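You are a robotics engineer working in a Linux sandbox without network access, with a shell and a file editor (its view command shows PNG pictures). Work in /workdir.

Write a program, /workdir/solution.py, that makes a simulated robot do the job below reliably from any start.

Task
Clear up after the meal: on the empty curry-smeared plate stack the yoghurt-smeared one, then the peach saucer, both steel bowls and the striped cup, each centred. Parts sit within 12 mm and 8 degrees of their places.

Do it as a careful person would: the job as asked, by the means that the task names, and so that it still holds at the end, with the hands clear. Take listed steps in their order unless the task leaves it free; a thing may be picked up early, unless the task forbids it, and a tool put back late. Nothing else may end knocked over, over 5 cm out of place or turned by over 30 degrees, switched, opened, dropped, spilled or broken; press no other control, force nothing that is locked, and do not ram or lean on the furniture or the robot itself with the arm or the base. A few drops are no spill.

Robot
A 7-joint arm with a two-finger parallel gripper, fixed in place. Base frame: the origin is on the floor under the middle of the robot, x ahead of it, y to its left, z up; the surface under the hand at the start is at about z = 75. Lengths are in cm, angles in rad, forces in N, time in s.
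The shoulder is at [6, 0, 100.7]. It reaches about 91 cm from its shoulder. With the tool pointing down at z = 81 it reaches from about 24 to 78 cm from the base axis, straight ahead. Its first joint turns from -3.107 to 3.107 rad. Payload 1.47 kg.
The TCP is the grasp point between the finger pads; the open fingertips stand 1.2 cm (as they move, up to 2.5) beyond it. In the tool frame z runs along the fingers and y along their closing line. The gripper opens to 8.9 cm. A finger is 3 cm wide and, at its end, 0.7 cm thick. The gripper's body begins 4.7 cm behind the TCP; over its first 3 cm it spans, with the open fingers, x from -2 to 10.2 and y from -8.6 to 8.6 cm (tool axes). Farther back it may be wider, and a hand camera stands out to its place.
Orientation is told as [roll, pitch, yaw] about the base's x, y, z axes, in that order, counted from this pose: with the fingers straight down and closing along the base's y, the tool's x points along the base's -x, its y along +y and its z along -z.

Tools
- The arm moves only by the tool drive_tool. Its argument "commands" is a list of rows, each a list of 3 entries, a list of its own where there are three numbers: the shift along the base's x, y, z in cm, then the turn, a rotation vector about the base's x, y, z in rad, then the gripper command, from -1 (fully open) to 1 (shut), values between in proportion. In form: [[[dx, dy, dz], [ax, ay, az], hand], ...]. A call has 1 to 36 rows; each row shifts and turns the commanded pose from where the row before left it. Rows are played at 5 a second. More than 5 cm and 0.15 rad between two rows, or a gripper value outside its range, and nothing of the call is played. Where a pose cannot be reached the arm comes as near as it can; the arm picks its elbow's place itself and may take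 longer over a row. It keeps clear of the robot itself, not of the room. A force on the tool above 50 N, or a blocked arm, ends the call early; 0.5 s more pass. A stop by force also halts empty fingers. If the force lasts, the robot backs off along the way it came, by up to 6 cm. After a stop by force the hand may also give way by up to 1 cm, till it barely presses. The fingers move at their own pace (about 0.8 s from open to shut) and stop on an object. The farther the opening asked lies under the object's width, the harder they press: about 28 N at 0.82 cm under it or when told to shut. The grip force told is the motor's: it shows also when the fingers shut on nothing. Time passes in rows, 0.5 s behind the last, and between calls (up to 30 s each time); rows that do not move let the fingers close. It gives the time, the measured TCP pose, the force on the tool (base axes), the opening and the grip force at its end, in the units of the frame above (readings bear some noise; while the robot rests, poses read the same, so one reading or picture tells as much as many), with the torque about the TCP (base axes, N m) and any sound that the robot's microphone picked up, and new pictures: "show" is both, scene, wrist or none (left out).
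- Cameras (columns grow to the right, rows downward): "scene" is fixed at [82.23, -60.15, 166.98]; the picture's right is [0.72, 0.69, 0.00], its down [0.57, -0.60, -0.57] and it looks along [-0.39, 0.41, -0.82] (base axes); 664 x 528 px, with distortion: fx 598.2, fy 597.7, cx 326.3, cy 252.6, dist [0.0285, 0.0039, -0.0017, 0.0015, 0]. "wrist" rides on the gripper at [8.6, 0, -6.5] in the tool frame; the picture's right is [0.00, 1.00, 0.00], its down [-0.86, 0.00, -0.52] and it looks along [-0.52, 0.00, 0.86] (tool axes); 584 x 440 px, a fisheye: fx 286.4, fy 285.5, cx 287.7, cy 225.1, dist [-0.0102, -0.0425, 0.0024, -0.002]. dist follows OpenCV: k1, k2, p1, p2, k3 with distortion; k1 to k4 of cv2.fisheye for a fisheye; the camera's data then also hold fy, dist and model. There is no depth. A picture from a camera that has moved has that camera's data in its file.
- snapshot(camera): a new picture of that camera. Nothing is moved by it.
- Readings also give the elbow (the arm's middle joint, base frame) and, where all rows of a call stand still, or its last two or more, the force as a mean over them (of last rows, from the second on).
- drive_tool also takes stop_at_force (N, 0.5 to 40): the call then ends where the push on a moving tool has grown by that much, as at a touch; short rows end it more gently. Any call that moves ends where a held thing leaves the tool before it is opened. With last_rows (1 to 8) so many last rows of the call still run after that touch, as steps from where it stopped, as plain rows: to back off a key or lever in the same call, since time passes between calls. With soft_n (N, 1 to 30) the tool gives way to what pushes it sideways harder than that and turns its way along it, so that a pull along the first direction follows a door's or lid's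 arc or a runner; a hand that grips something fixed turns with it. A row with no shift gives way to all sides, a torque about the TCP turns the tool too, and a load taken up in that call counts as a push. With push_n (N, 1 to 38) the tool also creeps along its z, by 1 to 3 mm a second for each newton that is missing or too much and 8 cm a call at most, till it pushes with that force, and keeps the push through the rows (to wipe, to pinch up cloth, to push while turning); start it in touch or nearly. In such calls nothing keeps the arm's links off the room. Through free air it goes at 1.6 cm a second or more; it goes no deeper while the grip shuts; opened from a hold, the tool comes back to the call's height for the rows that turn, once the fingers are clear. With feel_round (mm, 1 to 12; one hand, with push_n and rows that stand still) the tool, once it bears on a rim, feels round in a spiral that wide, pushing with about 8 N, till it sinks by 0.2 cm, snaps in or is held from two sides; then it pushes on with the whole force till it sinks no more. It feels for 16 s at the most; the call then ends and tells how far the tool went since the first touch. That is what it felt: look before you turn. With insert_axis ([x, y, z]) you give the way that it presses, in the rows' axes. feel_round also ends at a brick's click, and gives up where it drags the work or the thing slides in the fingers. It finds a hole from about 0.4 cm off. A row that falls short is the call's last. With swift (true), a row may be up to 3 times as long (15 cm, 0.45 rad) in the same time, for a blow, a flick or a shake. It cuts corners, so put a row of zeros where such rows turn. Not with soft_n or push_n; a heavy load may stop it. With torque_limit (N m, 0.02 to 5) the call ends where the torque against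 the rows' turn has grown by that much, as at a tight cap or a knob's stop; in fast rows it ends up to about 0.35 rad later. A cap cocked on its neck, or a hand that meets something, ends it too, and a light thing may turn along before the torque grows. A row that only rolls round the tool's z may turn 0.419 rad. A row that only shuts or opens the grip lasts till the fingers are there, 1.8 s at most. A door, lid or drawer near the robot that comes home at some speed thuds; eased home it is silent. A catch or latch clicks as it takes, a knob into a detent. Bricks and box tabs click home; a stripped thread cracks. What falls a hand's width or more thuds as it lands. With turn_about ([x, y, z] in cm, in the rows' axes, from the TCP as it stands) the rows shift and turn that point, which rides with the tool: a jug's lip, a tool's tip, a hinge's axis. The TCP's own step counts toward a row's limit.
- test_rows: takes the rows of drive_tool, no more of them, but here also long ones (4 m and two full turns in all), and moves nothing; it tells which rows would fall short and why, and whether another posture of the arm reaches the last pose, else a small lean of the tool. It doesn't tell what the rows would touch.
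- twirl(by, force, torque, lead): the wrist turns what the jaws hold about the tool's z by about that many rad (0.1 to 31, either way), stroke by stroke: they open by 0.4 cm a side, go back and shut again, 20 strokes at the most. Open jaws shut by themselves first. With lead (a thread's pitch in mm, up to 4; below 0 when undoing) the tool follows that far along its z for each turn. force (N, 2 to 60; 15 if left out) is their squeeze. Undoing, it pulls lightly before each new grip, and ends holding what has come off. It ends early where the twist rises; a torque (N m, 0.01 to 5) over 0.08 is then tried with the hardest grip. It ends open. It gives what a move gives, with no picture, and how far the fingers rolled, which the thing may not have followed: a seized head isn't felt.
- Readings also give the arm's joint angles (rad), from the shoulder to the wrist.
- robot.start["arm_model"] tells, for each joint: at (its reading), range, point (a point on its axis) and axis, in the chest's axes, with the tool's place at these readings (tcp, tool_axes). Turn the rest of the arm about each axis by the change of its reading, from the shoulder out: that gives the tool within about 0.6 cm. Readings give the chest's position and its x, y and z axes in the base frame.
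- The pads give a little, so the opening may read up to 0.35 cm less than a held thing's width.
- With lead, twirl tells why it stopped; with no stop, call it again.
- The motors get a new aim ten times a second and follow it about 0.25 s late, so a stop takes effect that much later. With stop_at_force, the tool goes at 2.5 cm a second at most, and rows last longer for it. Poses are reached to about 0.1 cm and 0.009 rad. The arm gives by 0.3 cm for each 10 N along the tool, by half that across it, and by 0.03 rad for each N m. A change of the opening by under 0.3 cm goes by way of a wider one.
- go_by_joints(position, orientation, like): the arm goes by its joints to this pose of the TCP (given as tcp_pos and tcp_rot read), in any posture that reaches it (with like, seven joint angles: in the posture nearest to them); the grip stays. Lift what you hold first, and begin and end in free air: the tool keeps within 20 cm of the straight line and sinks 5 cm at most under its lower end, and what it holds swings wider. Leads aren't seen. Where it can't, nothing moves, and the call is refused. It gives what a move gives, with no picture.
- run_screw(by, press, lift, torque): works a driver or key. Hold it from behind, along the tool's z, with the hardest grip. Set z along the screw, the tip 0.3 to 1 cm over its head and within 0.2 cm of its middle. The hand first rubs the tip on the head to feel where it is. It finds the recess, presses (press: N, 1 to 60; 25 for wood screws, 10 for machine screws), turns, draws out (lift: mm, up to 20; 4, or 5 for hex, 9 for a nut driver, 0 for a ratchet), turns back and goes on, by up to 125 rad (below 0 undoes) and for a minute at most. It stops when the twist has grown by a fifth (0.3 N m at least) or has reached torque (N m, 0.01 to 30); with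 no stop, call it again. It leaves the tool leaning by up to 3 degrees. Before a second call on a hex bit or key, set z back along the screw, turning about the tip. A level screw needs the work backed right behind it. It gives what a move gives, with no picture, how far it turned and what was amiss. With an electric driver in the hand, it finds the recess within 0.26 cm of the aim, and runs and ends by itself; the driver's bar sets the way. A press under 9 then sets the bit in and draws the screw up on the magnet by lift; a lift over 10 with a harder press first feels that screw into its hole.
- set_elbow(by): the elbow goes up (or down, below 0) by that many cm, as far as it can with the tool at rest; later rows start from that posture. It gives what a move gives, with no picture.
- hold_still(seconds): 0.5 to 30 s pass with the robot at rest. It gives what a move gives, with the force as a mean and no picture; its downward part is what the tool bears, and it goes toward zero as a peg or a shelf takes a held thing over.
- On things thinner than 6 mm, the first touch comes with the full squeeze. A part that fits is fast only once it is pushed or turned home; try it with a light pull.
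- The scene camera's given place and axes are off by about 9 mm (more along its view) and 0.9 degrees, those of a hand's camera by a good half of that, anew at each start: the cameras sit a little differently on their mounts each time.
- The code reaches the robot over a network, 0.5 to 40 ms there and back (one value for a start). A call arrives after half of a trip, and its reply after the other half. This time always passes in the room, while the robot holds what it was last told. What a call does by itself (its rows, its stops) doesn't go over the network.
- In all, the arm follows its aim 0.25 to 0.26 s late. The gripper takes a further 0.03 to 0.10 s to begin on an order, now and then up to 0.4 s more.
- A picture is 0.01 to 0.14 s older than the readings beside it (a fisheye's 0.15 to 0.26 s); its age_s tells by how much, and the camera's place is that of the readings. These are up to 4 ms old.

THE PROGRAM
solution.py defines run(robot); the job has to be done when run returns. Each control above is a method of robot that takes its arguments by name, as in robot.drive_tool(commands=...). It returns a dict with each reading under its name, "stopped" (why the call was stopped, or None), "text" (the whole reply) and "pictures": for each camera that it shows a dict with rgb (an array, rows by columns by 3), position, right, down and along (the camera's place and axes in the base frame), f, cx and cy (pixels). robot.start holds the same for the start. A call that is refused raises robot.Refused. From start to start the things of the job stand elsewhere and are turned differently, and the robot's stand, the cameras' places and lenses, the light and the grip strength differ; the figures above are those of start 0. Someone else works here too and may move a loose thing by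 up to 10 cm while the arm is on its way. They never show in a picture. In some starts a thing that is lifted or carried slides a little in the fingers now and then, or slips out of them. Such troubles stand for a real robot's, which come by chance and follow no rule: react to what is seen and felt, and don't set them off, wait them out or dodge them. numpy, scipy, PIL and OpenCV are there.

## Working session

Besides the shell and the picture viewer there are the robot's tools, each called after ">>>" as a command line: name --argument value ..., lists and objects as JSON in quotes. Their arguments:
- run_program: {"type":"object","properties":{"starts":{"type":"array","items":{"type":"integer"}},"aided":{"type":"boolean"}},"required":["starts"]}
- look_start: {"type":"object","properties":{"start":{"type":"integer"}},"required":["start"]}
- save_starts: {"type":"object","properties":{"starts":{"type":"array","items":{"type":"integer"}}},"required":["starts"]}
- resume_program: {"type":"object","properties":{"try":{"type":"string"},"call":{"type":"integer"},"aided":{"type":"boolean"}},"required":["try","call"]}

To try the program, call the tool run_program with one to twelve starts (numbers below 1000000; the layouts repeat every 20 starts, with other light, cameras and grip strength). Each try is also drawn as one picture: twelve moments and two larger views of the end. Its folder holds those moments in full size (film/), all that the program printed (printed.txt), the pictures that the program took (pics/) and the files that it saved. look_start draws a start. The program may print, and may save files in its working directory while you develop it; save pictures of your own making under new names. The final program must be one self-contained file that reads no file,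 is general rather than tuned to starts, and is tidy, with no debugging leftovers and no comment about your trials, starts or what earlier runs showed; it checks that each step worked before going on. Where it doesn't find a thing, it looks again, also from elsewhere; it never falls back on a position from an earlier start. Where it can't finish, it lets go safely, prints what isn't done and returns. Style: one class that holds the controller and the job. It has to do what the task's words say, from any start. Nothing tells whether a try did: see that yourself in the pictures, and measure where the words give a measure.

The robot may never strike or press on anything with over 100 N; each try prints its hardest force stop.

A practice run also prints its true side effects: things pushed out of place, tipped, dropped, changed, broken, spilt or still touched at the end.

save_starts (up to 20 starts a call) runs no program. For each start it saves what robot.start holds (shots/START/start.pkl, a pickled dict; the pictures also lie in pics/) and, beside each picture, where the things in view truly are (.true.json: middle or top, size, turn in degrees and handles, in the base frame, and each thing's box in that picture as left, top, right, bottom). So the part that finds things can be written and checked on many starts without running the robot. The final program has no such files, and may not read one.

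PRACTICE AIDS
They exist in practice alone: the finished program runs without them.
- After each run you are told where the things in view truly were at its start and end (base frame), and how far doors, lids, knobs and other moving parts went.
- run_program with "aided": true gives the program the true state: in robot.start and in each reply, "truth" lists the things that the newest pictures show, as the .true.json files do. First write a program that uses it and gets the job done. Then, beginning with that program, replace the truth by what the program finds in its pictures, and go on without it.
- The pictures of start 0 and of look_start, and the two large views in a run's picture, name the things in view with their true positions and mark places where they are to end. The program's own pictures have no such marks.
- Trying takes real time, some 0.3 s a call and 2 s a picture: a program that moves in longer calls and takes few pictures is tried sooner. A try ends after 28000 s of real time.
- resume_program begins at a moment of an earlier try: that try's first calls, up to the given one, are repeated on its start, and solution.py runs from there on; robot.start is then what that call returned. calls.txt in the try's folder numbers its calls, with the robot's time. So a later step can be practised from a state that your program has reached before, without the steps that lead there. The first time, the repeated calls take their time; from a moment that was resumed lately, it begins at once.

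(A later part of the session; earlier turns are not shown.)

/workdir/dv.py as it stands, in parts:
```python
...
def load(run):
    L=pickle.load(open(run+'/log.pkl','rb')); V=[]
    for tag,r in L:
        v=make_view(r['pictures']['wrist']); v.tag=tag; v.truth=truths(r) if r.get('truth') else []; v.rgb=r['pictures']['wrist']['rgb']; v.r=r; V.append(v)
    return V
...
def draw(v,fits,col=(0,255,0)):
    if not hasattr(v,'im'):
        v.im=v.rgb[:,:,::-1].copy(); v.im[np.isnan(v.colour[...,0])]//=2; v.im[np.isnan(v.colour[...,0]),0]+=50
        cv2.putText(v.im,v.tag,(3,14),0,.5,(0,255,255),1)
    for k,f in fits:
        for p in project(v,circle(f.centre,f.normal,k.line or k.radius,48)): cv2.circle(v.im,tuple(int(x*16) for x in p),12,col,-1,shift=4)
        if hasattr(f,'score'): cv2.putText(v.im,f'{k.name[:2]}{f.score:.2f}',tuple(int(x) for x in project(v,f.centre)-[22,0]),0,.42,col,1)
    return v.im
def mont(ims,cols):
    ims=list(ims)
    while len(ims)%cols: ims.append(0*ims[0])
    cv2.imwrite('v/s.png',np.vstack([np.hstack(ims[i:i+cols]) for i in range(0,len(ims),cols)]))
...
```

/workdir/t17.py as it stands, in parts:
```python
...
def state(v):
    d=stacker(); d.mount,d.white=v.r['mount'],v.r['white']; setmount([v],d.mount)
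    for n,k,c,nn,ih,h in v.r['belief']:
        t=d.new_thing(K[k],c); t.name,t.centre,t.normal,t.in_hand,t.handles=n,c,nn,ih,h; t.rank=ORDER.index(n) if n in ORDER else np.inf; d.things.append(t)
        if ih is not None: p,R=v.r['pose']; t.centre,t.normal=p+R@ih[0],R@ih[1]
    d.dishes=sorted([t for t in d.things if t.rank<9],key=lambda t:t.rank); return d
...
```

```bash
cd /workdir; cat src/e_job.py
```

```text
    # ------------------------------------------------------------ handling a dish

    def holding(self, dish):
        low, high = dish.kind.held
        return low < self.reading["finger_gap"] < high and self.reading["finger_force"] > 5

    def still_there(self, dish, noise):
        """Look from where the hand is; tells whether the dish stands about where it was thought to."""
        view, before = self.look(), dish.centre
        rim = self.find(dish, [view], freedom(0.5, 0.1))
        if rim and apart(rim.centre, before) > noise:
            self.relocate(dish, rim.centre * LEVEL + before * UP, dish.normal)
        return rim is not None and apart(dish.centre, before) < 1.2

    def sight_handle(self, cup):
        """Look till it is plain how the cup's handle lies; among dishes, its last known way is surer."""
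        if len(cup.handles) == 1 and apart(cup.centre, self.seat(cup)) < PLATE.radius:
            return
        for slant in (40, 25, None):
            self.find_handle(cup)
            if slant is None or abs(np.sin(cup.handles - cup.handles[0])).max() < 0.3:
                return
            self.look_at(cup.centre, slant=rad(slant))

    def pick_up(self, dish):
        """Take the dish and lift it, looking at it again at each stage."""
        kind = dish.kind
        if kind.handle:
            self.sight_handle(dish)
        dish.origin = dish.centre - kind.height * dish.normal
        angle, side = self.choose_grip(dish)
        offset, axes = (upright_to(dish.normal) @ spin(angle) @ part for part in grip_in_dish(kind, side))
        back = offset - APPROACH * axes[:, 2]
        self.set_opening(kind.gap)
        self.travel(dish.centre + back + HOVER * UP, axes)
        for step, noise in ((back, 0.0), (offset, 0.6)):
            if not self.still_there(dish, noise):
                raise RuntimeError(f"the {dish.name} has been moved")
            place = dish.centre + step
            self.drive([(place, axes, kind.gap)], pace=0.5, stop_at_force=3)
            if np.linalg.norm(self.pose()[0] - place) > 0.45:
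                dish.failed.append(angle)
                raise RuntimeError(f"the hand met something on its way to the {dish.name}")
        if not self.still_there(dish, 1.2):
            raise RuntimeError(f"the {dish.name} has been moved")
        dish.landmark = []
        if kind.tip is None:
            self.set_opening(2 * kind.radius - 0.9)
            self.shift(2.5 * UP, pace=0.8, rest=2)
        else:
            self.set_opening(0.0)
            sag = turn(kind.sag * np.cross(UP, heading(angle))) @ upright_to(dish.normal).T
            self.drive([(place + 0.8 * UP, axes, 0.0), (place + 2.3 * UP, sag @ axes, 0.0)], 0.6, rest=2)
        if not self.holding(dish):
            dish.failed.append(angle)
            raise RuntimeError(f"the fingers missed the {dish.name}")
        dish.gripped = dish.in_hand = hanging(kind, side)
        dish.handles_in_hand = heading(dish.handles) @ axes

    def level_grip(self, dish, view):
        """Measure the dish in the hand; gives the tool's pose, counted from its levelled rim."""
        if not self.holding(dish):
            raise RuntimeError(f"the {dish.name} slipped out")
        place, axes = self.pose()
        score = 0.3
        for (middle, normal), play, lead in ((dish.gripped, 1, 0.05), (dish.in_hand, 1, 0.1),
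                                             (dish.in_hand, 3, 0.15)):
            centre = place + axes @ middle
            rim = fit_rim([view], dish.kind, centre, axes @ normal, play * play_in_hand(place, axes, centre))
            if rim.score > score + lead:
                slide = axes.T @ (rim.centre - place) - dish.gripped[0]
                trust = slide @ slide / (slide @ slide + 0.25)  # a small slide is mostly the picture's error
                score, dish.in_hand = rim.score, (dish.gripped[0] + trust * slide, axes.T @ rim.normal)
        dish.centre, dish.normal = place + axes @ dish.in_hand[0], axes @ dish.in_hand[1]
        level = upright_to(dish.normal).T
        return level @ (place - dish.centre), level @ axes

    def carry(self, dish, grip, seat):
        """Carry the held dish a stretch of the best way to seat."""
        grid = self.carry_map(dish, grip, seat)
        grid.cost[grid.starts[0]] = 1.0
        goal_costs = self.set_down_costs(dish, grip, seat)
        self.raise_elbow()
        for _ in range(8):
            total, way = cheapest_way(grid, np.where(HEADINGS == 0, 0, np.inf), goal_costs)
            if not np.isfinite(total):
                raise RuntimeError(f"there is no way to carry the {dish.name}")
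            if grid.room[way[0]] < 1 and len(way) > 1:  # no room to rise on the spot
                way = way[1:]
            short = self.first_short([(grid.places[n], grid.axes[n]) for n in way])
            if short is None:
                break
            grid.cost[np.linalg.norm(grid.places - grid.places[way[short]], axis=1) < 2.5] += 60
        way = way if len(way) < 14 else way[:10]
        self.drive([(grid.places[n], grid.axes[n], self.opening) for n in way], pace=1.2, rest=1)

    def deliver(self, dish, spot=None):
        """Bring the held dish to the stack or to spot, centre it there, lower it by touch and let go."""
        kind, corrections = dish.kind, 0
        for _ in range(16):
            view = self.look()
            grip = self.level_grip(dish, view)
            if spot is None and apart(dish.centre, self.seat(dish)) < 3:
                if not self.find_stack(dish, [view], noise=0.6):
                    raise RuntimeError("the stack isn't to be seen")
            seat = self.seat(dish) if spot is None else spot
            if apart(dish.centre, seat) >= 3:
                self.review([view])
                self.carry(dish, grip, seat)
                continue
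            place, axes = set_down_pose(kind, grip, seat)
            here, tool = self.aim = self.pose()
            askew = np.linalg.norm(step_between((here, tool), (place, axes))[1])
            if corrections == 3 or apart(place, here) < 0.3 and askew < rad(2.5):
                break
            corrections += 1
            over = np.r_[place[:2], max(here[2], place[2] + 2.8)]
            self.drive([(over, axes, self.opening)], pace=1.0, rest=2)
        else:
            raise RuntimeError(f"the {dish.name} doesn't get to its place")
        self.drive([(np.r_[place[:2], here[2]], axes, self.opening)])
        touched = self.drive([(place - 0.8 * UP, axes, self.opening)], pace=0.3, stop_at_force=kind.press)
        if spot is None and not (touched and self.pose()[0][2] < place[2] + 2.2):
            raise RuntimeError(f"the {dish.name} didn't meet the stack at its height")
        handles = dish.handles_in_hand @ axes.T
        dish.centre, dish.normal, dish.since = seat + kind.height * UP, UP, len(self.views)
        dish.handles = np.arctan2(handles[:, 1], handles[:, 0])
        self.let_go(dish)

    def let_go(self, dish):
        """Open, and draw the outer finger from under the rim while it turns steep, so it drags nothing."""
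        place, axes = self.aim = self.pose()
        middle, dish.in_hand = dish.in_hand[0], None
        if dish.kind.release is None:
            self.set_opening(OPEN)
            self.shift(7 * UP, pace=1.0)
            return
        out = unit(-(axes @ middle) * LEVEL)
        side = np.sign(axes[:, 1] @ (out - UP))

        def outer_tip(gap):
            return np.array([0, side * gap / 2, fingertip_reach(gap)])

        self.opening = self.reading["finger_gap"]
        tip, steps = place + axes @ outer_tip(self.opening), []
        for outward, rise, lean, gap in dish.kind.release:
            tip = tip + outward * out + rise * UP
            axes = turn(lean * np.cross(UP, out)) @ axes
            steps.append((tip - axes @ outer_tip(gap), axes, gap))
        self.drive(steps[:1], pace=0.3, rest=2)
        self.drive(steps[1:-1], pace=0.5)
        self.drive(steps[-1:])

    def nudge(self, dish):
        """Press on the floor of a dish that sits askew in the stack, and draw it to the middle."""
        floor = dish.centre - (dish.kind.height - DISH_FLOOR) * dish.normal
        shift = (self.seat(dish) - floor) * LEVEL
        place = floor + fingertip_reach(0.3) * UP
        places, tools = np.tile(place, (len(HEADINGS), 1)), spin(HEADINGS) @ TOOL_DOWN
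        costs = self.pose_costs([(places, tools, 0.3), (places + HOVER * UP, tools, 0.3)],
                                self.posts(without=self.dishes[:dish.rank + 1]))
        axes = tools[(costs - 3 * tools[:, :, 0] @ self.pose()[1][:, 0]).argmin()]
        self.set_opening(0.3)
        self.travel(place + HOVER * UP, axes)
        self.drive([(place + 1.2 * UP, axes, 0.3)], pace=0.5, stop_at_force=3)
        if not self.drive([(place - 1.0 * UP, axes, 0.3)], pace=0.2, stop_at_force=3):
            raise RuntimeError(f"the fingers didn't meet the {dish.name}")
        self.shift(shift, pace=0.15, rest=4, push_n=6)
        self.aim = self.pose()
        self.drive([(self.aim[0] + 0.3 * UP, axes, 1.2)], rest=2)
        self.shift(HOVER * UP, pace=1.0)

    def clear_hand(self, dish):
        """After a trouble: put back what the hand holds, or else set it down, and draw the hand away."""
        for spot in (dish.origin, dish.origin, None):
            self.aim = self.pose()
            if dish.in_hand is None or not self.holding(dish):
                break
            with suppress(RuntimeError):
                if spot is None:
                    self.shift(-12 * UP, pace=0.4, stop_at_force=2)
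                else:
                    self.shift(UP, pace=1.0, rest=1)
            if spot is not None:
                with suppress(RuntimeError):
                    return self.deliver(dish, spot)
        place, axes = self.aim = self.pose()
        if dish.in_hand is not None:
            under = (place + axes @ dish.in_hand[0]) * LEVEL + TABLE * UP
            if apart(under, self.seat(dish)) < PLATE.radius:
                under[2] = self.seat(dish)[2]
            dish.centre, dish.normal, dish.since = under + dish.kind.height * UP, UP, len(self.views)
            dish.in_hand, dish.handles = None, HEADINGS
        self.set_opening(max(self.opening, dish.kind.gap))
        if place[2] < TABLE + 12:
            self.shift(-2.5 * axes[:, 2], pace=0.5, stop_at_force=8)
            self.shift(HOVER * UP, pace=0.5, stop_at_force=8)

    # ------------------------------------------------------------ the job

    def bearing(self):
        """The direction from the shoulder to the spot of the table that the fixed camera looks at."""
        scene = self.robot.start["pictures"]["scene"]
        eye, along = np.array(scene["position"]), np.array(scene["along"])
        middle = eye + along * (TABLE - eye[2]) / along[2] - self.shoulder
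        return np.arctan2(middle[1], middle[0])

    def survey(self):
        """Find the dishes and what stands round them, and put the dishes in the stack's order."""
        self.shift(max(0.0, TABLE + 37 - self.aim[0][2]) * UP, pace=4)
        self.set_opening(0.4)
        for radius, span in ((42, 1.2), (54, 1.4), (32, 1.8)):
            self.sweep(self.bearing(), radius, span)
            missing = self.take_stock(self.views) if self.views else DISH_NAMES
            if not missing:
                break
        if set(missing) & set(DISH_NAMES):
            raise RuntimeError(f"not found: {', '.join(missing)}")
        self.refine_stock()
        self.floor = TABLE
        plates, saucer, bowls, cup = ([thing for thing in self.things if thing.kind is kind]
                                      for kind in (PLATE, SAUCER, BOWL, CUP))
        plates = self.tell_plates(plates)
        bowls.sort(key=lambda bowl: apart(bowl.centre, plates[0].centre))
        self.dishes = plates + saucer + bowls + cup
        for rank, (dish, name) in enumerate(zip(self.dishes, ORDER)):
            dish.rank, dish.name = rank, name
        self.find_holder(self.views)
        self.outline = ConvexHull([thing.centre[:2] for thing in self.things]).equations

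    def tell_plates(self, plates):
        """The two empty plates: the curry plate, then the one with the creamy smear of yoghurt."""
        for target in ((plates[0].centre + plates[1].centre) / 2, plates[0].centre, plates[1].centre):
            self.look_at(target, 30, rad(25))
            self.refine_stock()
            cream = []
            for plate in plates:
                smears = [smear(view, plate, self.others(plate)) for view in self.views[plate.since:]]
                cream.append(np.nanmedian(smears) if np.isfinite(smears).any() else np.nan)
            if np.max(cream) > 1.7 * np.min(cream) + 0.002:
                break
        if not np.max(cream) > 1.2 * np.min(cream):
            raise RuntimeError("the yoghurt plate can't be told from the curry plate")
        return [plates[n] for n in np.argsort(cream)]

    def misfit(self, dish):
        """How far a dish is off the stack's axis or the dish under it (cm), and its lean (degrees)."""
        foot = dish.centre - dish.kind.height / 2 * (dish.normal + UP)
        aside = max(apart(foot, self.dishes[rank].centre) for rank in (0, dish.rank - 1))
        return np.hypot(aside, foot[2] - self.seat(dish)[2]), np.degrees(tilt_of(dish.normal))

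    def inspect(self, dish):
        """Locate a dish and, if it is on the stack, the stack under it; gives its misfit."""
        views = self.locate(dish)
        if dish.rank > 1 and apart(dish.centre, self.seat(dish)) < PLATE.radius:
            self.find_stack(dish, views)
        elif dish.rank == 1 and self.misfit(dish)[0] < 2.5 and self.misfit(dish)[1] < 2.5:
            if abs(dish.centre[2] - PLATE.height - self.seat(dish)[2]) < 0.3:  # nested, so on one axis
                self.relocate(self.dishes[0], dish.centre * LEVEL + self.dishes[0].centre * UP)
        return self.misfit(dish)

    def stack(self, dish):
        """Get one dish onto the stack, and work on it till it is seen to sit centred and level."""
        mends, troubled = 0, False
        for _ in range(12):
            try:
                if troubled:
                    self.clear_hand(dish)
                    self.find_stack(dish, self.look_at(self.seat(dish), 30))
                    troubled = False
                off, lean = self.inspect(dish)
                if off < min(0.7 + 0.08 * mends, 0.95) and lean < min(4.2 + 0.8 * mends, 6.5):
                    return
                mends += off < 4
                if off < 4 and dish.kind.tip:
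                    self.nudge(dish)
                else:
                    self.pick_up(dish)
                    self.deliver(dish)
            except RuntimeError as trouble:
                print(f"{dish.name}: {trouble}")
                troubled = True
        with suppress(RuntimeError):
            self.clear_hand(dish)
        raise RuntimeError(f"the {dish.name} doesn't sit in its place")

    def run(self):
        done = 1
        try:
            self.survey()
            for dish in self.dishes[1:]:
                self.stack(dish)
                done += 1
            print("All dishes are stacked on the curry plate.")
        except RuntimeError as trouble:
            print(f"Stopped: {trouble}. Not stacked: {', '.join(ORDER[done:])}.")


def run(robot):
    DishStacker(robot).run()
```

```bash
cd /workdir; cat src/b_see.py; cat lg.sh; cat ed1.py; cat build.sh
```

```text
# ---------------------------------------------------------------- pictures

def make_view(picture):
    """A hand-camera picture as tones, with NaN where it shows the hand or nothing."""
    rgb = cv2.GaussianBlur(picture["rgb"].astype(np.float32), (0, 0), 0.7)
    height, width = rgb.shape[:2]
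    row, column = np.mgrid[:height, :width]
    value = rgb.max(2)
    hand = ((value < 0.27 * np.percentile(value, 85)) & (row > 0.55 * height)).astype(np.uint8)
    hand = cv2.dilate(cv2.morphologyEx(hand, cv2.MORPH_OPEN, np.ones((7, 7))), np.ones((9, 9)))
    rim = np.hypot(column - picture["cx"], row - picture["cy"]) > 0.48 * width
    colour = np.log(rgb + 12) @ TONES
    colour[(hand > 0) | rim | (row > 0.91 * height)] = np.nan
    given = np.array(picture["position"]), np.array([picture[k] for k in ("right", "down", "along")])
    return Record(colour=colour, given=given, eye=given[0], axes=given[1], dist=picture["dist"],
                  focal=np.array([picture["f"], picture["fy"]]),
                  middle=np.array([picture["cx"], picture["cy"]]))


def mounted(given, mount):
    """Place and axes of a camera that sits off its given pose by mount (shift, turn)."""
    return given[0] + mount[:3] @ given[1], turn(mount[3:]).T @ given[1]


def project(view, points):
    """Pixels of points in the fisheye picture."""
    local = (points - view.eye) @ view.axes.T
    side = np.hypot(local[..., 0], local[..., 1]) + 1e-9
    angle = np.arctan2(side, local[..., 2])
    bent = angle * np.polyval([*view.dist[::-1], 1], np.minimum(angle, 1.25) ** 2)
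    return local[..., :2] * (bent / side)[..., None] * view.focal + view.middle


def colours_at(view, pixels):
    where = pixels.reshape(-1, pixels.shape[-2], 2).astype(np.float32)
    found = cv2.remap(view.colour, where, None, cv2.INTER_LINEAR, borderValue=(np.nan,) * 3)
    return found.reshape(*pixels.shape[:-1], 3)


def level_grid(centre, reach, pitch):
    steps = np.arange(-reach, reach, pitch)
    x, y = np.meshgrid(steps, steps)
    return centre + np.stack([x, y, 0 * x], -1)


def circle(centre, normal, radius, count=120):
    return centre + radius * heading(np.arange(count) * 2 * np.pi / count) @ upright_to(normal).T


def hidden(eye, points, things):
    """Which points lie behind one of the things."""
    rays, result = points - eye, np.zeros(points.shape[:-1], bool)
    for thing in things:
        kind = thing.kind
        for share in np.linspace(0, 1, 2 + int(kind.height / 3)):
            middle = thing.centre - share * kind.height * thing.normal - eye
            far = (middle @ thing.normal) / (rays @ thing.normal + 1e-9)
            off = np.linalg.norm(far[..., None] * rays - middle, axis=-1)
            result |= (far > 0) & (far < 0.99) & (off < kind.radius + share * (kind.foot - kind.radius) + 0.2)
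    return result


def freedom(level, rise=0.0, tilt=0.0):
    """The ways in which a rim may lie off a guess: rows of (shift, turn), sized as is likely."""
    rows = np.diag([level, level, rise, tilt, tilt, 0.0])
    return rows[rows.any(1)]


def play_in_hand(place, axes, centre):
    """The ways in which a held rim may have slid or swung between the fingers."""
    swings = axes.T * rad([5, 6, 2])[:, None]
    slides = axes.T * np.array([0.2, 0.15, 0.3])[:, None]
    return np.block([[np.cross(swings, centre - place - 1.5 * axes[:, 2]), swings], [slides, 0 * slides]])


def edge_strength(kind, across, along):
    """How much a change of colour, outward across a line and along it, looks like this kind's rim."""
    size, stray = (np.linalg.norm(step * ANY_EDGE, axis=-1) for step in (across, along))
    straight = size ** 2 / (size ** 2 + 3 * stray ** 2 + 1e-9)
    if kind.edge is not None:
        size = np.maximum(across @ np.float32(kind.edge), 0)
    return size, np.tanh(size ** 1.5) * straight


def rim_candidates(view, kind, around, reach, count=4):
    """Middles of the best level circles of this kind's size, at the height of around."""
    pitch = 0.3
    grid = level_grid(around, reach + kind.radius, pitch)
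    plan = colours_at(view, project(view, grid))
    slope_x, slope_y = (cv2.Sobel(plan, cv2.CV_32F, *order, scale=0.25) for order in ((1, 0), (0, 1)))
    margin = int(kind.line / pitch) + 1
    size = len(grid) - 2 * margin
    votes = np.zeros((size, size), np.float32)
    for x, y, _ in heading(np.arange(40) * 2 * np.pi / 40).tolist():
        left, top = (margin + round(kind.line * part / pitch) for part in (x, y))
        dx, dy = (slope[top:top + size, left:left + size] for slope in (slope_x, slope_y))
        votes += np.nan_to_num(edge_strength(kind, x * dx + y * dy, y * dx - x * dy)[1]) / 40
    votes -= cv2.blur(votes, (9, 9))
    peaks = np.argwhere((votes == cv2.dilate(votes, np.ones((9, 9)))) & (votes > 0.05))
    peaks = peaks[np.argsort(-votes[tuple(peaks.T)])[:count]]
    return grid[tuple(peaks.T + margin)]


def rim_table(view, kind, centre, normal, ways, others, width):
    """Edges on lines across the rim's picture, and how fast each of the ways moves the rim along them."""
    points = circle(centre, normal, kind.line)
    pixels = project(view, points)
    pitch = np.clip(22 / np.linalg.norm(points - view.eye, axis=1, keepdims=True), 1, 2.2)
    tangent = pitch * unit(np.roll(pixels, -1, 0) - np.roll(pixels, 1, 0))
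    outward = tangent[:, ::-1] * [1, -1]
    outward *= np.sign(((pixels - pixels.mean(0)) * outward).sum())
    lines = pixels[:, None] + np.arange(-width - 2, width + 3)[:, None] * outward[:, None]
    behind, profile, ahead = (colours_at(view, lines + k * tangent[:, None]) for k in (-2, 0, 2))
    profile = (behind + profile + ahead) / 3
    size, strength = edge_strength(kind, 1.5 * (profile[:, 2:] - profile[:, :-2]),
                                   0.75 * (ahead - behind)[:, 1:-1])
    crest = (size[:, 1:-1] >= size[:, 2:]) & (size[:, 1:-1] > size[:, :-2])
    seen = np.isfinite(size[:, width + 1]) & ~hidden(view.eye, points, others)
    moves = ways[:, None, :3] + np.cross(ways[:, None, 3:], points - centre)
    rates = ((project(view, points + 0.01 * moves) - pixels) * outward / pitch ** 2).sum(-1) / 0.01
    return np.where(crest, np.nan_to_num(strength[:, 1:-1]), 0)[seen], rates[:, seen]


def fit_rim(views, kind, centre, normal, ways, others=()):
    """Fit a rim to its edge in the views, by a random search that narrows down.

    Gives the rim with its score (0 to 1) and the share of it that others and the hand left in sight.
    """
    def tables(width):
        parts = [rim_table(view, kind, centre, normal, ways, others, width) for view in views]
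        return np.vstack([part[0] for part in parts]), np.hstack([part[1] for part in parts])

    random, total = np.random.default_rng(0), np.zeros(len(ways))
    for spread in (1.0, 0.2):
        strength, rates = tables(40)
        if len(strength) < 15:
            break
        mean, cover = 0 * total, np.eye(len(total)) * spread ** 2
        for _ in range(7):
            tries = random.multivariate_normal(mean, cover, 40 * len(total) ** 2)
            blur = np.clip(0.25 * np.sqrt((rates * (cover @ rates)).sum(0).mean()), 0.9, 3.0)
            table = gaussian_filter1d(strength, blur, axis=1, mode="constant") * 2.5 * blur
            at = np.clip(np.rint(tries @ rates).astype(int) + 40, 0, 80)
            gain = table[np.arange(len(table)), at].sum(1) - ((tries + total) ** 2).sum(1)
            best = tries[np.argsort(-gain)[:6 * len(total)]]
            mean, cover = best[:2 * len(total)].mean(0), 2 * np.cov(best.T) + 1e-6 * np.eye(len(total))
        total += mean
        move = mean @ ways
        centre, normal = centre + move[:3], turn(move[3:]) @ normal
    strength = tables(1)[0]
    return Record(centre=centre, normal=normal, score=strength.max(1).sum() / max(len(strength), 15),
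                  seen=len(strength) / 120 / len(views))


def inner_tone(views, kind, rim, shares, others=()):
    """The median tone on rings inside a rim; NaN if they aren't in sight."""
    points = np.array([circle(rim.centre, rim.normal, share * kind.line, 24) for share in shares])
    tones = np.vstack([colours_at(view, project(view, points))[~hidden(view.eye, points, others)]
                       for view in views])
    tones = tones[np.isfinite(tones[:, 0])]
    return np.median(tones, 0) if len(tones) else np.full(3, np.nan)


def likeness(tone, expected):
    """How well a tone fits the expected one, 0 to 1."""
    room = np.array([0.5, 0.04, 0.04]) + 0.25 * np.hypot(*expected[1:]) * np.array([0, 1, 1])
    return float(np.nan_to_num(np.exp(-0.5 * (((tone - expected) / room) ** 4).sum())))


def smear(view, plate, others):
    """How much creamier a patch on the plate's floor is than the rest of it; NaN if unseen."""
    points = level_grid(plate.centre - (PLATE.height - 0.45) * UP, 4.5, 0.15)
    tones = cv2.blur(colours_at(view, project(view, points)), (5, 5))
    floor = np.linalg.norm(points - points.mean((0, 1)), axis=-1) < 4.3
    seen = floor & np.isfinite(tones[..., 0]) & ~hidden(view.eye, points, others)
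    if seen.sum() < 0.9 * floor.sum():
        return np.nan
    tones = tones[seen] - np.median(tones[seen], 0)
    return np.percentile(np.minimum(tones[:, 2], tones[:, 0] / 2), 97)


def handle_evidence(view, thing, others, angles):
    """For each direction, how much of the handle would lie on a stripe of its width in the picture."""
    reach, radius, bottom, top = np.array(thing.kind.handle).T
    along = np.linspace(0, len(reach) - 1, 16)
    reach, height = (np.interp(along, np.arange(len(part)), part) for part in (reach, (bottom + top) / 2))
    points = thing.centre + reach[:, None] * heading(angles)[:, None] + height[:, None] * UP
    aside = (1.3 * radius[0] + 0.25) * heading(angles + np.pi / 2)[:, None]
    left, on, right = (colours_at(view, project(view, points + k * aside)) * ANY_EDGE for k in (-1, 0, 1))
    stripe = np.linalg.norm(on - (left + right) / 2, axis=-1) - np.linalg.norm(left - right, axis=-1) / 2
    unseen = hidden(view.eye, points, [thing, *others]) | np.isnan(stripe)
    return np.where(unseen, 0, np.tanh(np.maximum(stripe, 0)) - 0.1).mean(1)
#!/bin/sh
for r in "$@"; do echo "== $r"; python3 - $r <<'P'
import sys,re
for l in open(sys.argv[1]+'/log.txt'):
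    l=l.rstrip()
    if l.startswith('INSPECT'):
        m=re.match(r'INSPECT (.*?) \[(.*?)\] \[(.*?)\] (.*?)\|',l); off=float(m[3].split()[0])
        if off<12: print('  ',m[1][:12],m[3],m[4][:70])
    elif re.search('TROUBLE|NUDGE|SHORT|REFUSED|Error|^real|LETGO',l): print(l[:130])
P
done
import re
def sub(f,a,b,n=1):
    s=open(f).read(); assert s.count(a)>=1,(f,a); assert n==0 or s.count(a)==n,(f,a,s.count(a)); open(f,'w').write(s.replace(a,b))
A,B,C,D,E=(f'src/{n}.py' for n in('a_head','b_see','c_arm','d_find','e_job'))
#!/bin/sh
cat src/a_head.py src/b_see.py src/c_arm.py src/d_find.py src/e_job.py > solution.py
[ "$1" = dev ] && cat src/dev.py >> solution.py
python3 -m py_compile solution.py
```

```bash
cd /workdir; cat dv.py; cat tp.py; cat t17.py; cat show.py; ls runs/013_start45 runs/013_start55; tail -5 runs/013_start45/log.txt; cat runs/013_start45/printed.txt
```

```text
import pickle,glob,time,json,sys,warnings
exec(''.join(open(f'src/{n}.py').read() for n in ('a_head','b_see','c_arm','d_find','e_job')))
np.set_printoptions(precision=2,suppress=True,linewidth=200)
KIND={'curry plate':PLATE,'yoghurt plate':PLATE,'peach saucer':SAUCER,'steel bowl':BOWL,'striped cup':CUP}
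HALF={'plate':1.135,'saucer':.855,'bowl':1.34,'cup':3.51}
def truths(r):
    out=[]
    for t in r['truth']:
        k=KIND.get(t['name']); c=np.array(t.get('centre',[0,0,0]),float); h=None
        if t['name']=='water jug':
            k=TEAL_JUG if t['size'][2]<23 else PINK_JUG; y=rad(t['yaw']); c=c+(0.9 if k is TEAL_JUG else 2.2)*heading(y); c[2]=75+k.height/2; h=y+np.pi
        if k is None: continue
        c[2]+=HALF.get(k.name,k.height/2)
        if k is CUP: h=rad(t['yaw']); c-=1.35*heading(h)
        out.append(Record(name=t['name'],kind=k,centre=c,normal=UP.copy(),tilt=t['tilt'],handle=h))
    return out
def load(run):
    L=pickle.load(open(run+'/log.pkl','rb')); V=[]
    for tag,r in L:
        v=make_view(r['pictures']['wrist']); v.tag=tag; v.truth=truths(r) if r.get('truth') else []; v.rgb=r['pictures']['wrist']['rgb']; v.r=r; V.append(v)
    return V
RUNS=sorted(glob.glob('runs/009_*'))
def draw(v,fits,col=(0,255,0)):
    if not hasattr(v,'im'):
        v.im=v.rgb[:,:,::-1].copy(); v.im[np.isnan(v.colour[...,0])]//=2; v.im[np.isnan(v.colour[...,0]),0]+=50
        cv2.putText(v.im,v.tag,(3,14),0,.5,(0,255,255),1)
    for k,f in fits:
        for p in project(v,circle(f.centre,f.normal,k.line or k.radius,48)): cv2.circle(v.im,tuple(int(x*16) for x in p),12,col,-1,shift=4)
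        if hasattr(f,'score'): cv2.putText(v.im,f'{k.name[:2]}{f.score:.2f}',tuple(int(x) for x in project(v,f.centre)-[22,0]),0,.42,col,1)
    return v.im
def mont(ims,cols):
    ims=list(ims)
    while len(ims)%cols: ims.append(0*ims[0])
    cv2.imwrite('v/s.png',np.vstack([np.hstack(ims[i:i+cols]) for i in range(0,len(ims),cols)]))
def setmount(V,m):
    for v in V: v.eye,v.axes=mounted(v.given,m)
def frame(V):
    S=[v for v in V if v.tag=='survey']
    cu=[t for v in S for t in v.truth if t.name=='curry plate'][0]; yo=[t for v in S for t in v.truth if t.name=='yoghurt plate'][0]
    ey=unit(cu.centre-yo.centre); ex=np.cross(ey,UP); return yo.centre*[1,1,0]-29.6*ex-19.5*ey,ex,ey
def alltruth(V):
    T=[]
    for v in V:
        if v.tag in('survey','plates'):
            for t in v.truth:
                if all(apart(t.centre,u.centre)>3 for u in T): T.append(t)
    o,ex,ey=frame(V); T.append(Record(name='bread',kind=BREAD_BOWL,centre=o+67*ex-21.5*ey+79.3*UP,normal=UP,tilt=0,handle=None)); return T
def stacker():
    return DishStacker(Record(start=pickle.load(open('shots/0/start.pkl','rb'))))
from dv import *
def world(n):
    st=pickle.load(open(f'shots/{n}/start.pkl','rb')); d=DishStacker(Record(start=st))
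    T=truths({'truth':[t for c in('scene','wrist') for t in json.load(open(f'shots/{n}/pics/000_{c}.true.json'))['things']]})
    U=[]
    for t in T:
        if all(apart(t.centre,u.centre)>3 for u in U): U.append(t)
    N={t.name:t for t in U}; ref={'curry plate':(29.6,38.3),'yoghurt plate':(29.6,19.5),'striped cup':(28.4,2.6)}
    a,b=[k for k in ref if k in N][:2]
    ang=np.arctan2(*(N[a].centre-N[b].centre)[1::-1])-np.arctan2(ref[a][1]-ref[b][1],ref[a][0]-ref[b][0]); ang=round(ang/rad(45))*rad(45)
    Rz=spin(ang); o=N[a].centre*LEVEL-Rz@[*ref[a],0]; W=lambda x,y:o+Rz@[x,y,0]
    def add(kind,c,h=None):
        t=d.new_thing(kind,c); d.things.append(t)
        if h is not None: t.handles=np.array([h])
        return t
    D=[add(PLATE,W(*ref['curry plate'])),add(PLATE,W(*ref['yoghurt plate'])),add(SAUCER,N['peach saucer'].centre if 'peach saucer' in N else W(45,51))]
    B=[t.centre for t in U if t.kind is BOWL]
    for c in (W(28,-22),W(57,-3)):
        if len(B)<2 and all(apart(c,b)>15 for b in B): B.append(c)
    D+=[add(BOWL,c) for c in sorted(B,key=lambda c:apart(c,D[0].centre))]
    D.append(add(CUP,N['striped cup'].centre,N['striped cup'].handle) if 'striped cup' in N else add(CUP,W(28.4,2.6),1.))
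    add(TEAL_JUG,W(46.8,29),ang+rad(208)); add(PINK_JUG,W(55.1,13),ang+rad(182)); add(BREAD_BOWL,W(67,-21.5)); add(FULL_PLATE,W(67,44.5)); add(PINK_PATCH,W(26,52)); add(PINK_PATCH,W(29,55))
    d.dishes=D
    for r,(t,nm) in enumerate(zip(D,ORDER)): t.rank,t.name=r,nm
    d.outline=ConvexHull([t.centre[:2] for t in d.things]).equations; d.floor=TABLE
    return d,o,Rz,ang
if __name__=='__main__':
  ims=[]
  for n in map(int,sys.argv[1:] or range(20)):
    d,o,Rz,ang=world(n); s=f'{n:2d} a{np.degrees(ang):4.0f}'; t0=time.time()
    im=np.full((460,380,3),255,np.uint8); P=lambda p:tuple(int(v) for v in ((Rz.T@(np.r_[p[:2],0]-o))[:2]*[4,-4]+[40,290]))
    for x,y,r,b,t in d.posts(): cv2.circle(im,P([x,y]),int(4*r),(0,0,0) if t>87 else (170,170,170),1)
    cv2.circle(im,P(d.shoulder),26,(0,0,0),2); cv2.putText(im,str(n),(5,20),0,.7,(0,0,0),2)
    for dish,col in zip(d.dishes[1:],[(200,0,0),(0,140,255),(0,160,0),(200,0,200),(0,0,255)]):
        k=dish.kind; seat=d.seat(dish); dish.origin=dish.centre-k.height*UP
        try:
            a,side=d.choose_grip(dish)
            tool=spin(a)@turn([0,k.sag,0])@grip_in_dish(k,side)[1]; grip=(-tool@hanging(k,side)[0],tool)
            g=d.carry_map(dish,grip,seat); tot,way=cheapest_way(g,np.where(HEADINGS==0,0,np.inf),d.set_down_costs(dish,grip,seat))
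            c=g.places[way]+g.axes[way]@hanging(k,side)[0]
            pl,ax=(spin(a)@p for p in grip_in_dish(k,side)); j,sp=d.postures((dish.centre+pl)[None],ax[None]); pr=d.clearance(j,d.posts([dish]),k.gap,60)[0]
            s+=f' | {pr:4.1f} r{g.room[way[0]]:4.1f}/{g.room[way[1:]].min():4.1f}/{g.room[way[-1]]:4.1f} j6 {d.postures(g.places[way],g.axes[way])[0][:,5].min():.2f} n{len(way):2d}'
            for q,p in zip(c,g.places[way]): cv2.line(im,P(q),P(p),col,1); cv2.circle(im,P(q),2,col,-1)
        except RuntimeError as e: s+=f' | {e}'
        dish.centre=seat+k.height*UP
    print(s,round(time.time()-t0)); ims.append(im)
  mont(ims,5)
from dv import *
K={k.name:k for k in (PLATE,SAUCER,BOWL,CUP,FULL_PLATE,BREAD_BOWL,TEAL_JUG,PINK_JUG,PINK_PATCH)}
def state(v):
    d=stacker(); d.mount,d.white=v.r['mount'],v.r['white']; setmount([v],d.mount)
    for n,k,c,nn,ih,h in v.r['belief']:
        t=d.new_thing(K[k],c); t.name,t.centre,t.normal,t.in_hand,t.handles=n,c,nn,ih,h; t.rank=ORDER.index(n) if n in ORDER else np.inf; d.things.append(t)
        if ih is not None: p,R=v.r['pose']; t.centre,t.normal=p+R@ih[0],R@ih[1]
    d.dishes=sorted([t for t in d.things if t.rank<9],key=lambda t:t.rank); return d
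if __name__=='__main__':
  ims=[]
  for run,ids in(('runs/010_start2',(14,36,38)),('runs/010_start5',(70,85,99))):
    V=load(run)
    for i in ids:
        v=V[i]; d=state(v); t=d.dishes[1]; f=d.measure([v],PLATE,t.centre,t.normal,freedom(.5,.1),d.others(t))
        print(i,f.score,f.seen,f.quality,inner_tone([v],PLATE,f,(.7,.8,.9),d.others(t))-d.white,np.linalg.norm(v.eye-t.centre))
        ims.append(draw(v,[(PLATE,f)]+[(x.kind,x) for x in d.dishes[3:]]))
  mont(ims,3)
import pickle,sys,cv2,numpy as np
L=pickle.load(open(sys.argv[1]+'/log.pkl','rb'))
cols=int(sys.argv[2]) if len(sys.argv)>2 else 3
sel=[int(x) for x in sys.argv[3].split(',')] if len(sys.argv)>3 else None
ims=[];k=0
for tag,r in L:
    for c,p in r.get('pictures',{}).items():
        if sel is None or k in sel:
            im=p['rgb'][:,:,::-1].copy()
            if c=='scene': im=cv2.resize(im,(553,440))
            o=np.zeros((440,584,3),np.uint8); o[:,:im.shape[1]]=im
            cv2.putText(o,f'{k} {tag}',(3,18),0,.6,(0,255,255),2); ims.append(o)
        k+=1
while len(ims)%cols: ims.append(np.zeros_like(ims[0]))
cv2.imwrite('v/s.png',np.vstack([np.hstack(ims[i:i+cols]) for i in range(0,len(ims),cols)]))
runs/013_start45:
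calls.txt
film
film.png
log.txt
pics
printed.txt
solution.py

runs/013_start55:
calls.txt
film
film.png
log.pkl
log.txt
pics
printed.txt
solution.py
   . go_by t 247.7 dt 2.0 [ 30.15 -43.52  89.61] 2.63 [0.1, -0.3, 0.0] q [-0.89  0.78 -0.06  1.18 -0.25  1.88  2.07] dq 0.06  
   . go_by t 251.1 dt 3.4 [ 19.51 -40.05  87.87] 2.63 [-0.6, -0.4, 0.1] q [-1.38  0.43 -0.05  1.77  0.33  1.57 -0.2 ] dq 0.02  
   . go_by t 254.4 dt 3.3 [  9.75 -37.98  88.27] 2.63 [-1.2, -0.4, 0.4] q [-1.8   0.07 -0.12  2.38  0.89  1.26 -2.45] dq 0.12  
  find 52 second steel bowl q0.76 s0.76 seen1.00 d [ 0.17  0.09 -0.01]
INSPECT second steel bowl [ 21.54 -37.86  77.84] [59.78  0.  ] err [-0.16 -0.06  0.  ] tilt 0.0/0 | base err [-0.05 -0.04  0.12] tilt 2.0/2
peach saucer: the peach saucer has been moved
```

```bash
cd /workdir; grep -n -E "TROUBLE|GRIP|HAND|LETGO|INSPECT|NUDGE|HOVER" runs/013_start55/log.txt | cut -c1-220 | tail -75
```

```text
196:  LETGO [0.1  0.04 1.3 ]
205:INSPECT second steel bowl [48.45 -1.19 80.68] [0.49 9.57] err [ 0.06 -0.2   0.06] tilt 9.6/11 | base err [ 0.22 -0.1  -0.01] tilt 1.9/1
206:NUDGE second steel bowl
218:INSPECT second steel bowl [48.3  -1.71 80.15] [0.56 2.69] err [ 0.06 -0.08  0.01] tilt 2.7/1 | base err [ 0.2  -0.15 -0.01] tilt 1.9/1
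224:INSPECT striped cup [ 23.16 -24.23  81.9 ] [34.14  0.  ] err [ 0.05 -0.13 -0.01] tilt 0.0/0 handle [231.]/-132.0 | base err [ 0.2  -0.15 -0.01] tilt 1.9/1
225:  GRIP 300 -1 [231.]
230:  HOVER True err [ 0.11 -0.1  -0.01] tilt 0.0/0 handle [231.]/-132.0
233:  HOVER True err [ 0.11 -0.1  -0.01] tilt 0.0/0 handle [231.]/-132.0
236:  HOVER True err [ 0.11 -0.1  -0.01] tilt 0.0/0 handle [231.]/-132.0
239:  HAND 62 [-0.18  0.11  0.28] 10.1 err [-0.23 -0.05  2.32] tilt 10.3/0
241:  HAND 63 [-0.18  0.11  0.28] 10.1 err [-0.02 -0.01  2.17] tilt 0.1/5
243:  HAND 64 [-0.18  0.11  0.28] 10.1 err [-0.04  0.03  2.09] tilt 0.1/6
247:TROUBLE striped cup: the striped cup didn't meet the stack at its height
249:  HAND 66 [-0.18  0.11  0.28] 10.1 err [-0.04 -0.01  2.14] tilt 0.1/5
251:  HAND 67 [-0.18  0.11  0.28] 10.1 err [-0.08  0.03  2.16] tilt 0.1/6
253:  HAND 68 [1.3  0.12 1.86] 8.3 err [ 0.24 -0.07  0.1 ] tilt 1.7/3
255:  HAND 69 [1.27 0.13 1.83] 8.1 err [ 0.18 -0.11  0.11] tilt 0.4/1
258:  LETGO [-25.02 -22.69  -2.56]
271:INSPECT striped cup [ 23.  -24.3  81.9] [34.36  0.  ] err [ 0.04 -0.22 -0.01] tilt 0.0/0 handle [-128.58]/-124.0 | base err [ 0.03  0.   -0.01] tilt 1.9/1
272:  GRIP 150 -1 [240.]
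276:  HOVER True err [-0.07 -0.28 -0.01] tilt 0.0/0 handle [240.]/-124.0
279:  HOVER True err [-0.07 -0.28 -0.01] tilt 0.0/0 handle [240.]/-124.0
282:  HOVER True err [-0.07 -0.28 -0.01] tilt 0.0/0 handle [240.]/-124.0
285:  HAND 77 [ 0. -0. -0.] 0.6 err [-0.14 -0.18 -0.01] tilt 0.8/0
287:  HAND 78 [0.   0.03 0.  ] 0.2 err [ 0.26  0.02 -0.05] tilt 0.4/0
289:  HAND 79 [-0.  0.  0.] 1.1 err [ 0.16  0.24 -0.08] tilt 1.0/0
291:  HAND 80 [-0.  0. -0.] 1.2 err [ 0.1   0.27 -0.04] tilt 0.4/1
295:  LETGO [-0.09 -0.05  1.05]
302:INSPECT striped cup [50.05  0.48 85.34] [2.75 2.86] err [0.09 0.05 0.03] tilt 2.9/3 handle [ 0. 15. 30.]/63.0 | base err [ 0.01 -0.07 -0.01] tilt 1.9/1
305:  GRIP 345 0 [63.]
309:  HOVER True err [0.17 0.04 0.03] tilt 2.9/3 handle [63.]/63.0
312:  HOVER True err [0.17 0.04 0.03] tilt 2.9/3 handle [63.]/63.0
315:  HOVER True err [0.17 0.04 0.03] tilt 2.9/3 handle [63.]/63.0
318:  HAND 88 [ 0.01  0.01 -0.03] 2.1 err [-0.    0.12 -0.04] tilt 4.7/4
321:  HAND 89 [ 0.    0.   -0.01] 2.3 err [-0.06  0.04 -0.12] tilt 0.6/1
325:  LETGO [-0.07 -0.04  0.95]
332:INSPECT striped cup [50.24  0.54 85.27] [2.71 7.65] err [ 0.06 -0.04 -0.01] tilt 7.7/8 handle [ 0. 15. 30.]/65.0 | base err [-0.03 -0.08 -0.01] tilt 1.9/1
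333:  GRIP 345 0 [60. 69.]
337:  HOVER True err [ 0.2   0.15 -0.01] tilt 7.7/8 handle [60. 69.]/65.0
340:  HOVER True err [ 0.2   0.15 -0.01] tilt 7.7/8 handle [60. 69.]/65.0
343:  HOVER True err [ 0.2   0.15 -0.01] tilt 7.7/8 handle [60. 69.]/65.0
346:  HAND 95 [ 0.02 -0.   -0.07] 0.8 err [0.08 0.32 0.02] tilt 8.4/8
348:  HAND 96 [-0.    0.01 -0.03] 0.8 err [ 0.13  0.25 -0.13] tilt 0.3/0
352:  LETGO [-0.04 -0.1   0.96]
359:INSPECT striped cup [50.18  0.69 85.34] [2.68 7.88] err [ 0.1  -0.06  0.06] tilt 7.9/7 handle [ 0. 15. 30.]/75.0 | base err [ 0.04 -0.12 -0.01] tilt 1.9/1
360:  GRIP 345 0 [69. 78.]
364:  HOVER True err [0.13 0.03 0.06] tilt 7.9/7 handle [69. 78.]/75.0
367:  HOVER True err [0.13 0.03 0.06] tilt 7.9/7 handle [69. 78.]/75.0
370:  HOVER True err [0.13 0.03 0.06] tilt 7.9/7 handle [69. 78.]/75.0
373:  HAND 102 [-0.    0.01 -0.  ] 1.9 err [0.01 0.22 0.06] tilt 7.9/8
375:  HAND 103 [-0.  0. -0.] 1.5 err [0.02 0.17 0.  ] tilt 0.6/0
379:  LETGO [ 0.07 -0.03  0.99]
386:INSPECT striped cup [49.99  0.88 85.2 ] [2.78 6.29] err [0.   0.09 0.01] tilt 6.3/8 handle [ 0. 15. 30.]/85.0 | base err [ 0.   -0.1  -0.01] tilt 1.9/1
387:  GRIP 0 0 [87.]
391:  HOVER True err [0.08 0.12 0.01] tilt 6.3/8 handle [87.]/85.0
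394:  HOVER True err [0.08 0.12 0.01] tilt 6.3/8 handle [87.]/85.0
397:  HOVER True err [0.08 0.12 0.01] tilt 6.3/8 handle [87.]/85.0
400:  HAND 109 [ 0.05  0.04 -0.07] 1.3 err [0.08 0.21 0.14] tilt 7.3/8
402:  HAND 110 [ 0.39  0.06 -0.37] 2.2 err [0.02 0.66 0.28] tilt 3.2/1
405:  HAND 111 [ 0.23  0.01 -0.26] 1.6 err [-0.03  0.49  0.24] tilt 1.1/3
409:  LETGO [ 0.01 -0.15  1.16]
416:INSPECT striped cup [50.23  0.73 85.35] [2.9  4.81] err [0.11 0.22 0.06] tilt 4.8/8 handle [ 0. 15. 30.]/97.0 | base err [ 0.1  -0.11 -0.01] tilt 1.9/1
417:  GRIP 15 0 [99.]
421:  HOVER True err [0.09 0.38 0.06] tilt 4.8/8 handle [99.]/97.0
424:  HOVER True err [0.09 0.38 0.06] tilt 4.8/8 handle [99.]/97.0
427:  HOVER True err [0.09 0.38 0.06] tilt 4.8/8 handle [99.]/97.0
430:  HAND 117 [ 0.03  0.03 -0.07] 2.2 err [0.04 0.27 0.11] tilt 7.0/9
432:  HAND 118 [ 0.03  0.03 -0.05] 2.4 err [0.01 0.28 0.01] tilt 0.2/2
436:  LETGO [ 0.09 -0.01  0.88]
464:TROUBLE striped cup: the striped cup isn't to be seen
496:TROUBLE striped cup: the striped cup isn't to be seen
529:TROUBLE striped cup: the striped cup isn't to be seen
562:TROUBLE striped cup: the striped cup isn't to be seen
595:TROUBLE striped cup: the striped cup isn't to be seen
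597:TROUBLE Stopped: the striped cup doesn't sit in its place. Not stacked: striped cup.
```

```bash
cd /workdir; sed -n 225,260p runs/013_start55/log.txt | cut -c1-220; cat > t20.py <<'E'
from t17 import *
V=load(sys.argv[1]); ims=[]
for i in map(int,sys.argv[2].split(',')):
    v=V[i]; d=state(v)
    ims.append(draw(v,[(x.kind,x) for x in d.dishes[1:]])); cv2.putText(ims[-1],str(i),(3,34),0,.6,(0,255,255),2)
mont(ims,int(sys.argv[3]) if len(sys.argv)>3 else 3)
E
python3 t20.py runs/013_start55 61,62,63,65,67,68
```

```text
  GRIP 300 -1 [231.]
   . drive t 327.5 dt 5.5 [ 18.43 -29.06  96.  ] 8.89 [-0.9, 0.6, -0.7] q [-1.37 -0.27 -0.04  2.35  0.33  1.4   2.63]   
   . go_by t 328.8 dt 1.3 [  2.04 -29.69  91.81] 8.89 [0.1, 0.0, -0.1] q [-1.42 -0.02 -0.15  2.22 -0.16  1.53  2.14] dq 0.17  
   . go_by t 333.0 dt 4.2 [ 24.25 -23.59  90.98] 8.89 [0.1, -0.2, 0.4] q [-0.63 -0.42 -0.03  2.63 -0.41  1.12 -0.97] dq 0.03  
  find 59 striped cup q0.97 s0.98 seen1.00 d [0.06 0.04 0.08]
  HOVER True err [ 0.11 -0.1  -0.01] tilt 0.0/0 handle [231.]/-132.0
   . drive t 336.6 dt 3.6 [ 24.26 -23.61  83.84] 8.89 [0.3, 0.6, -0.5] q [-0.65 -0.25 -0.04  2.72 -0.49  0.88 -0.86]   
  find 60 striped cup q0.99 s0.99 seen1.00 d [-0.04 -0.12  0.02]
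  HOVER True err [ 0.11 -0.1  -0.01] tilt 0.0/0 handle [231.]/-132.0
   . drive t 338.7 dt 2.1 [ 23.06 -24.16  80.61] 8.89 [-0.5, 0.4, -0.7] q [-0.69 -0.17 -0.07  2.76 -0.57  0.75 -0.82]   
  find 61 striped cup q0.93 s0.93 seen0.91 d [ 0.2   0.   -0.04]
  HOVER True err [ 0.11 -0.1  -0.01] tilt 0.0/0 handle [231.]/-132.0
   . drive t 340.5 dt 1.8 [ 23.12 -24.2   80.62] 7.26 [0.0, 0.2, 0.4] q [-0.69 -0.17 -0.07  2.75 -0.57  0.75 -0.82]   
   . drive t 342.2 dt 1.7 [ 23.18 -24.23  83.16] 7.26 [-0.2, -0.3, -0.1] q [-0.67 -0.25 -0.07  2.74 -0.52  0.84 -0.87]   
  HAND 62 [-0.18  0.11  0.28] 10.1 err [-0.23 -0.05  2.32] tilt 10.3/0
   . drive t 349.8 dt 7.6 [36.42 -6.57 86.13] 7.19 [-0.3, 0.6, -0.9] q [-0.27 -0.28  0.38  2.69 -0.55  0.93 -0.83]   
  HAND 63 [-0.18  0.11  0.28] 10.1 err [-0.02 -0.01  2.17] tilt 0.1/5
   . drive t 354.3 dt 4.5 [48.2  -1.33 87.95] 7.19 [-0.6, 0.3, -1.1] q [-0.22  0.12  0.44  2.21 -0.62  1.13 -0.71]   
  HAND 64 [-0.18  0.11  0.28] 10.1 err [-0.04  0.03  2.09] tilt 0.1/6
  find 64 yoghurt plate q0.55 s0.55 seen0.68 d [-0.03  0.08  0.01]
   . drive t 355.2 dt 0.9 [48.18 -1.34 87.95] 7.19 [0.1, -0.8, -1.1] q [-0.22  0.12  0.44  2.21 -0.62  1.13 -0.71]   
   . drive t 357.2 dt 2.0 [48.17 -1.34 86.31] 7.19 [-0.6, 0.0, 0.1] q [-0.21  0.15  0.44  2.22 -0.65  1.1  -0.68]  stopped in row 8: the force on the tool changed by as much as was asked; the com 
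TROUBLE striped cup: the striped cup didn't meet the stack at its height
   . drive t 358.4 dt 1.2 [48.3  -1.37 87.2 ] 7.19 [0.2, 0.7, -1.0] q [-0.21  0.13  0.44  2.21 -0.64  1.12 -0.7 ]   
  HAND 66 [-0.18  0.11  0.28] 10.1 err [-0.04 -0.01  2.14] tilt 0.1/5
   . drive t 366.0 dt 7.6 [ 29.45 -13.01  84.02] 7.19 [-0.3, -0.5, -1.7] q [-0.36 -0.36  0.23  2.84 -0.59  0.9  -0.76]   
  HAND 67 [-0.18  0.11  0.28] 10.1 err [-0.08  0.03  2.16] tilt 0.1/6
   . drive t 370.5 dt 4.5 [ 23.18 -24.08  83.18] 7.19 [0.5, 0.6, 0.6] q [-0.63 -0.2   0.    2.72 -0.68  0.92 -0.65]   
  HAND 68 [1.3  0.12 1.86] 8.3 err [ 0.24 -0.07  0.1 ] tilt 1.7/3
   . drive t 372.1 dt 1.6 [ 22.75 -24.3   85.74] 7.19 [0.6, 0.3, -1.2] q [-0.62 -0.3  -0.02  2.72 -0.62  0.98 -0.74]   
  HAND 69 [1.27 0.13 1.83] 8.1 err [ 0.18 -0.11  0.11] tilt 0.4/1
   . drive t 372.9 dt 0.8 [ 22.81 -24.21  85.69] 7.19 [-0.4, -0.5, -0.7] q [-0.62 -0.3  -0.02  2.72 -0.62  0.98 -0.74]   
   . drive t 375.7 dt 2.8 [ 22.83 -24.16  83.11] 7.19 [0.0, -0.1, 0.7] q [-0.63 -0.22 -0.02  2.74 -0.67  0.9  -0.68]  stopped in row 11: the force on the tool changed by as much as was asked; the co 
  LETGO [-25.02 -22.69  -2.56]
   . drive t 377.4 dt 1.7 [ 22.82 -24.16  83.11] 8.87 [0.2, 0.6, -0.7] q [-0.63 -0.22 -0.02  2.74 -0.67  0.9  -0.68]   
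   . drive t 379.6 dt 2.2 [ 22.82 -24.16  90.  ] 8.87 [0.3, -0.5, -0.5] q [-0.59 -0.41 -0.02  2.67 -0.56  1.12 -0.82]   
```

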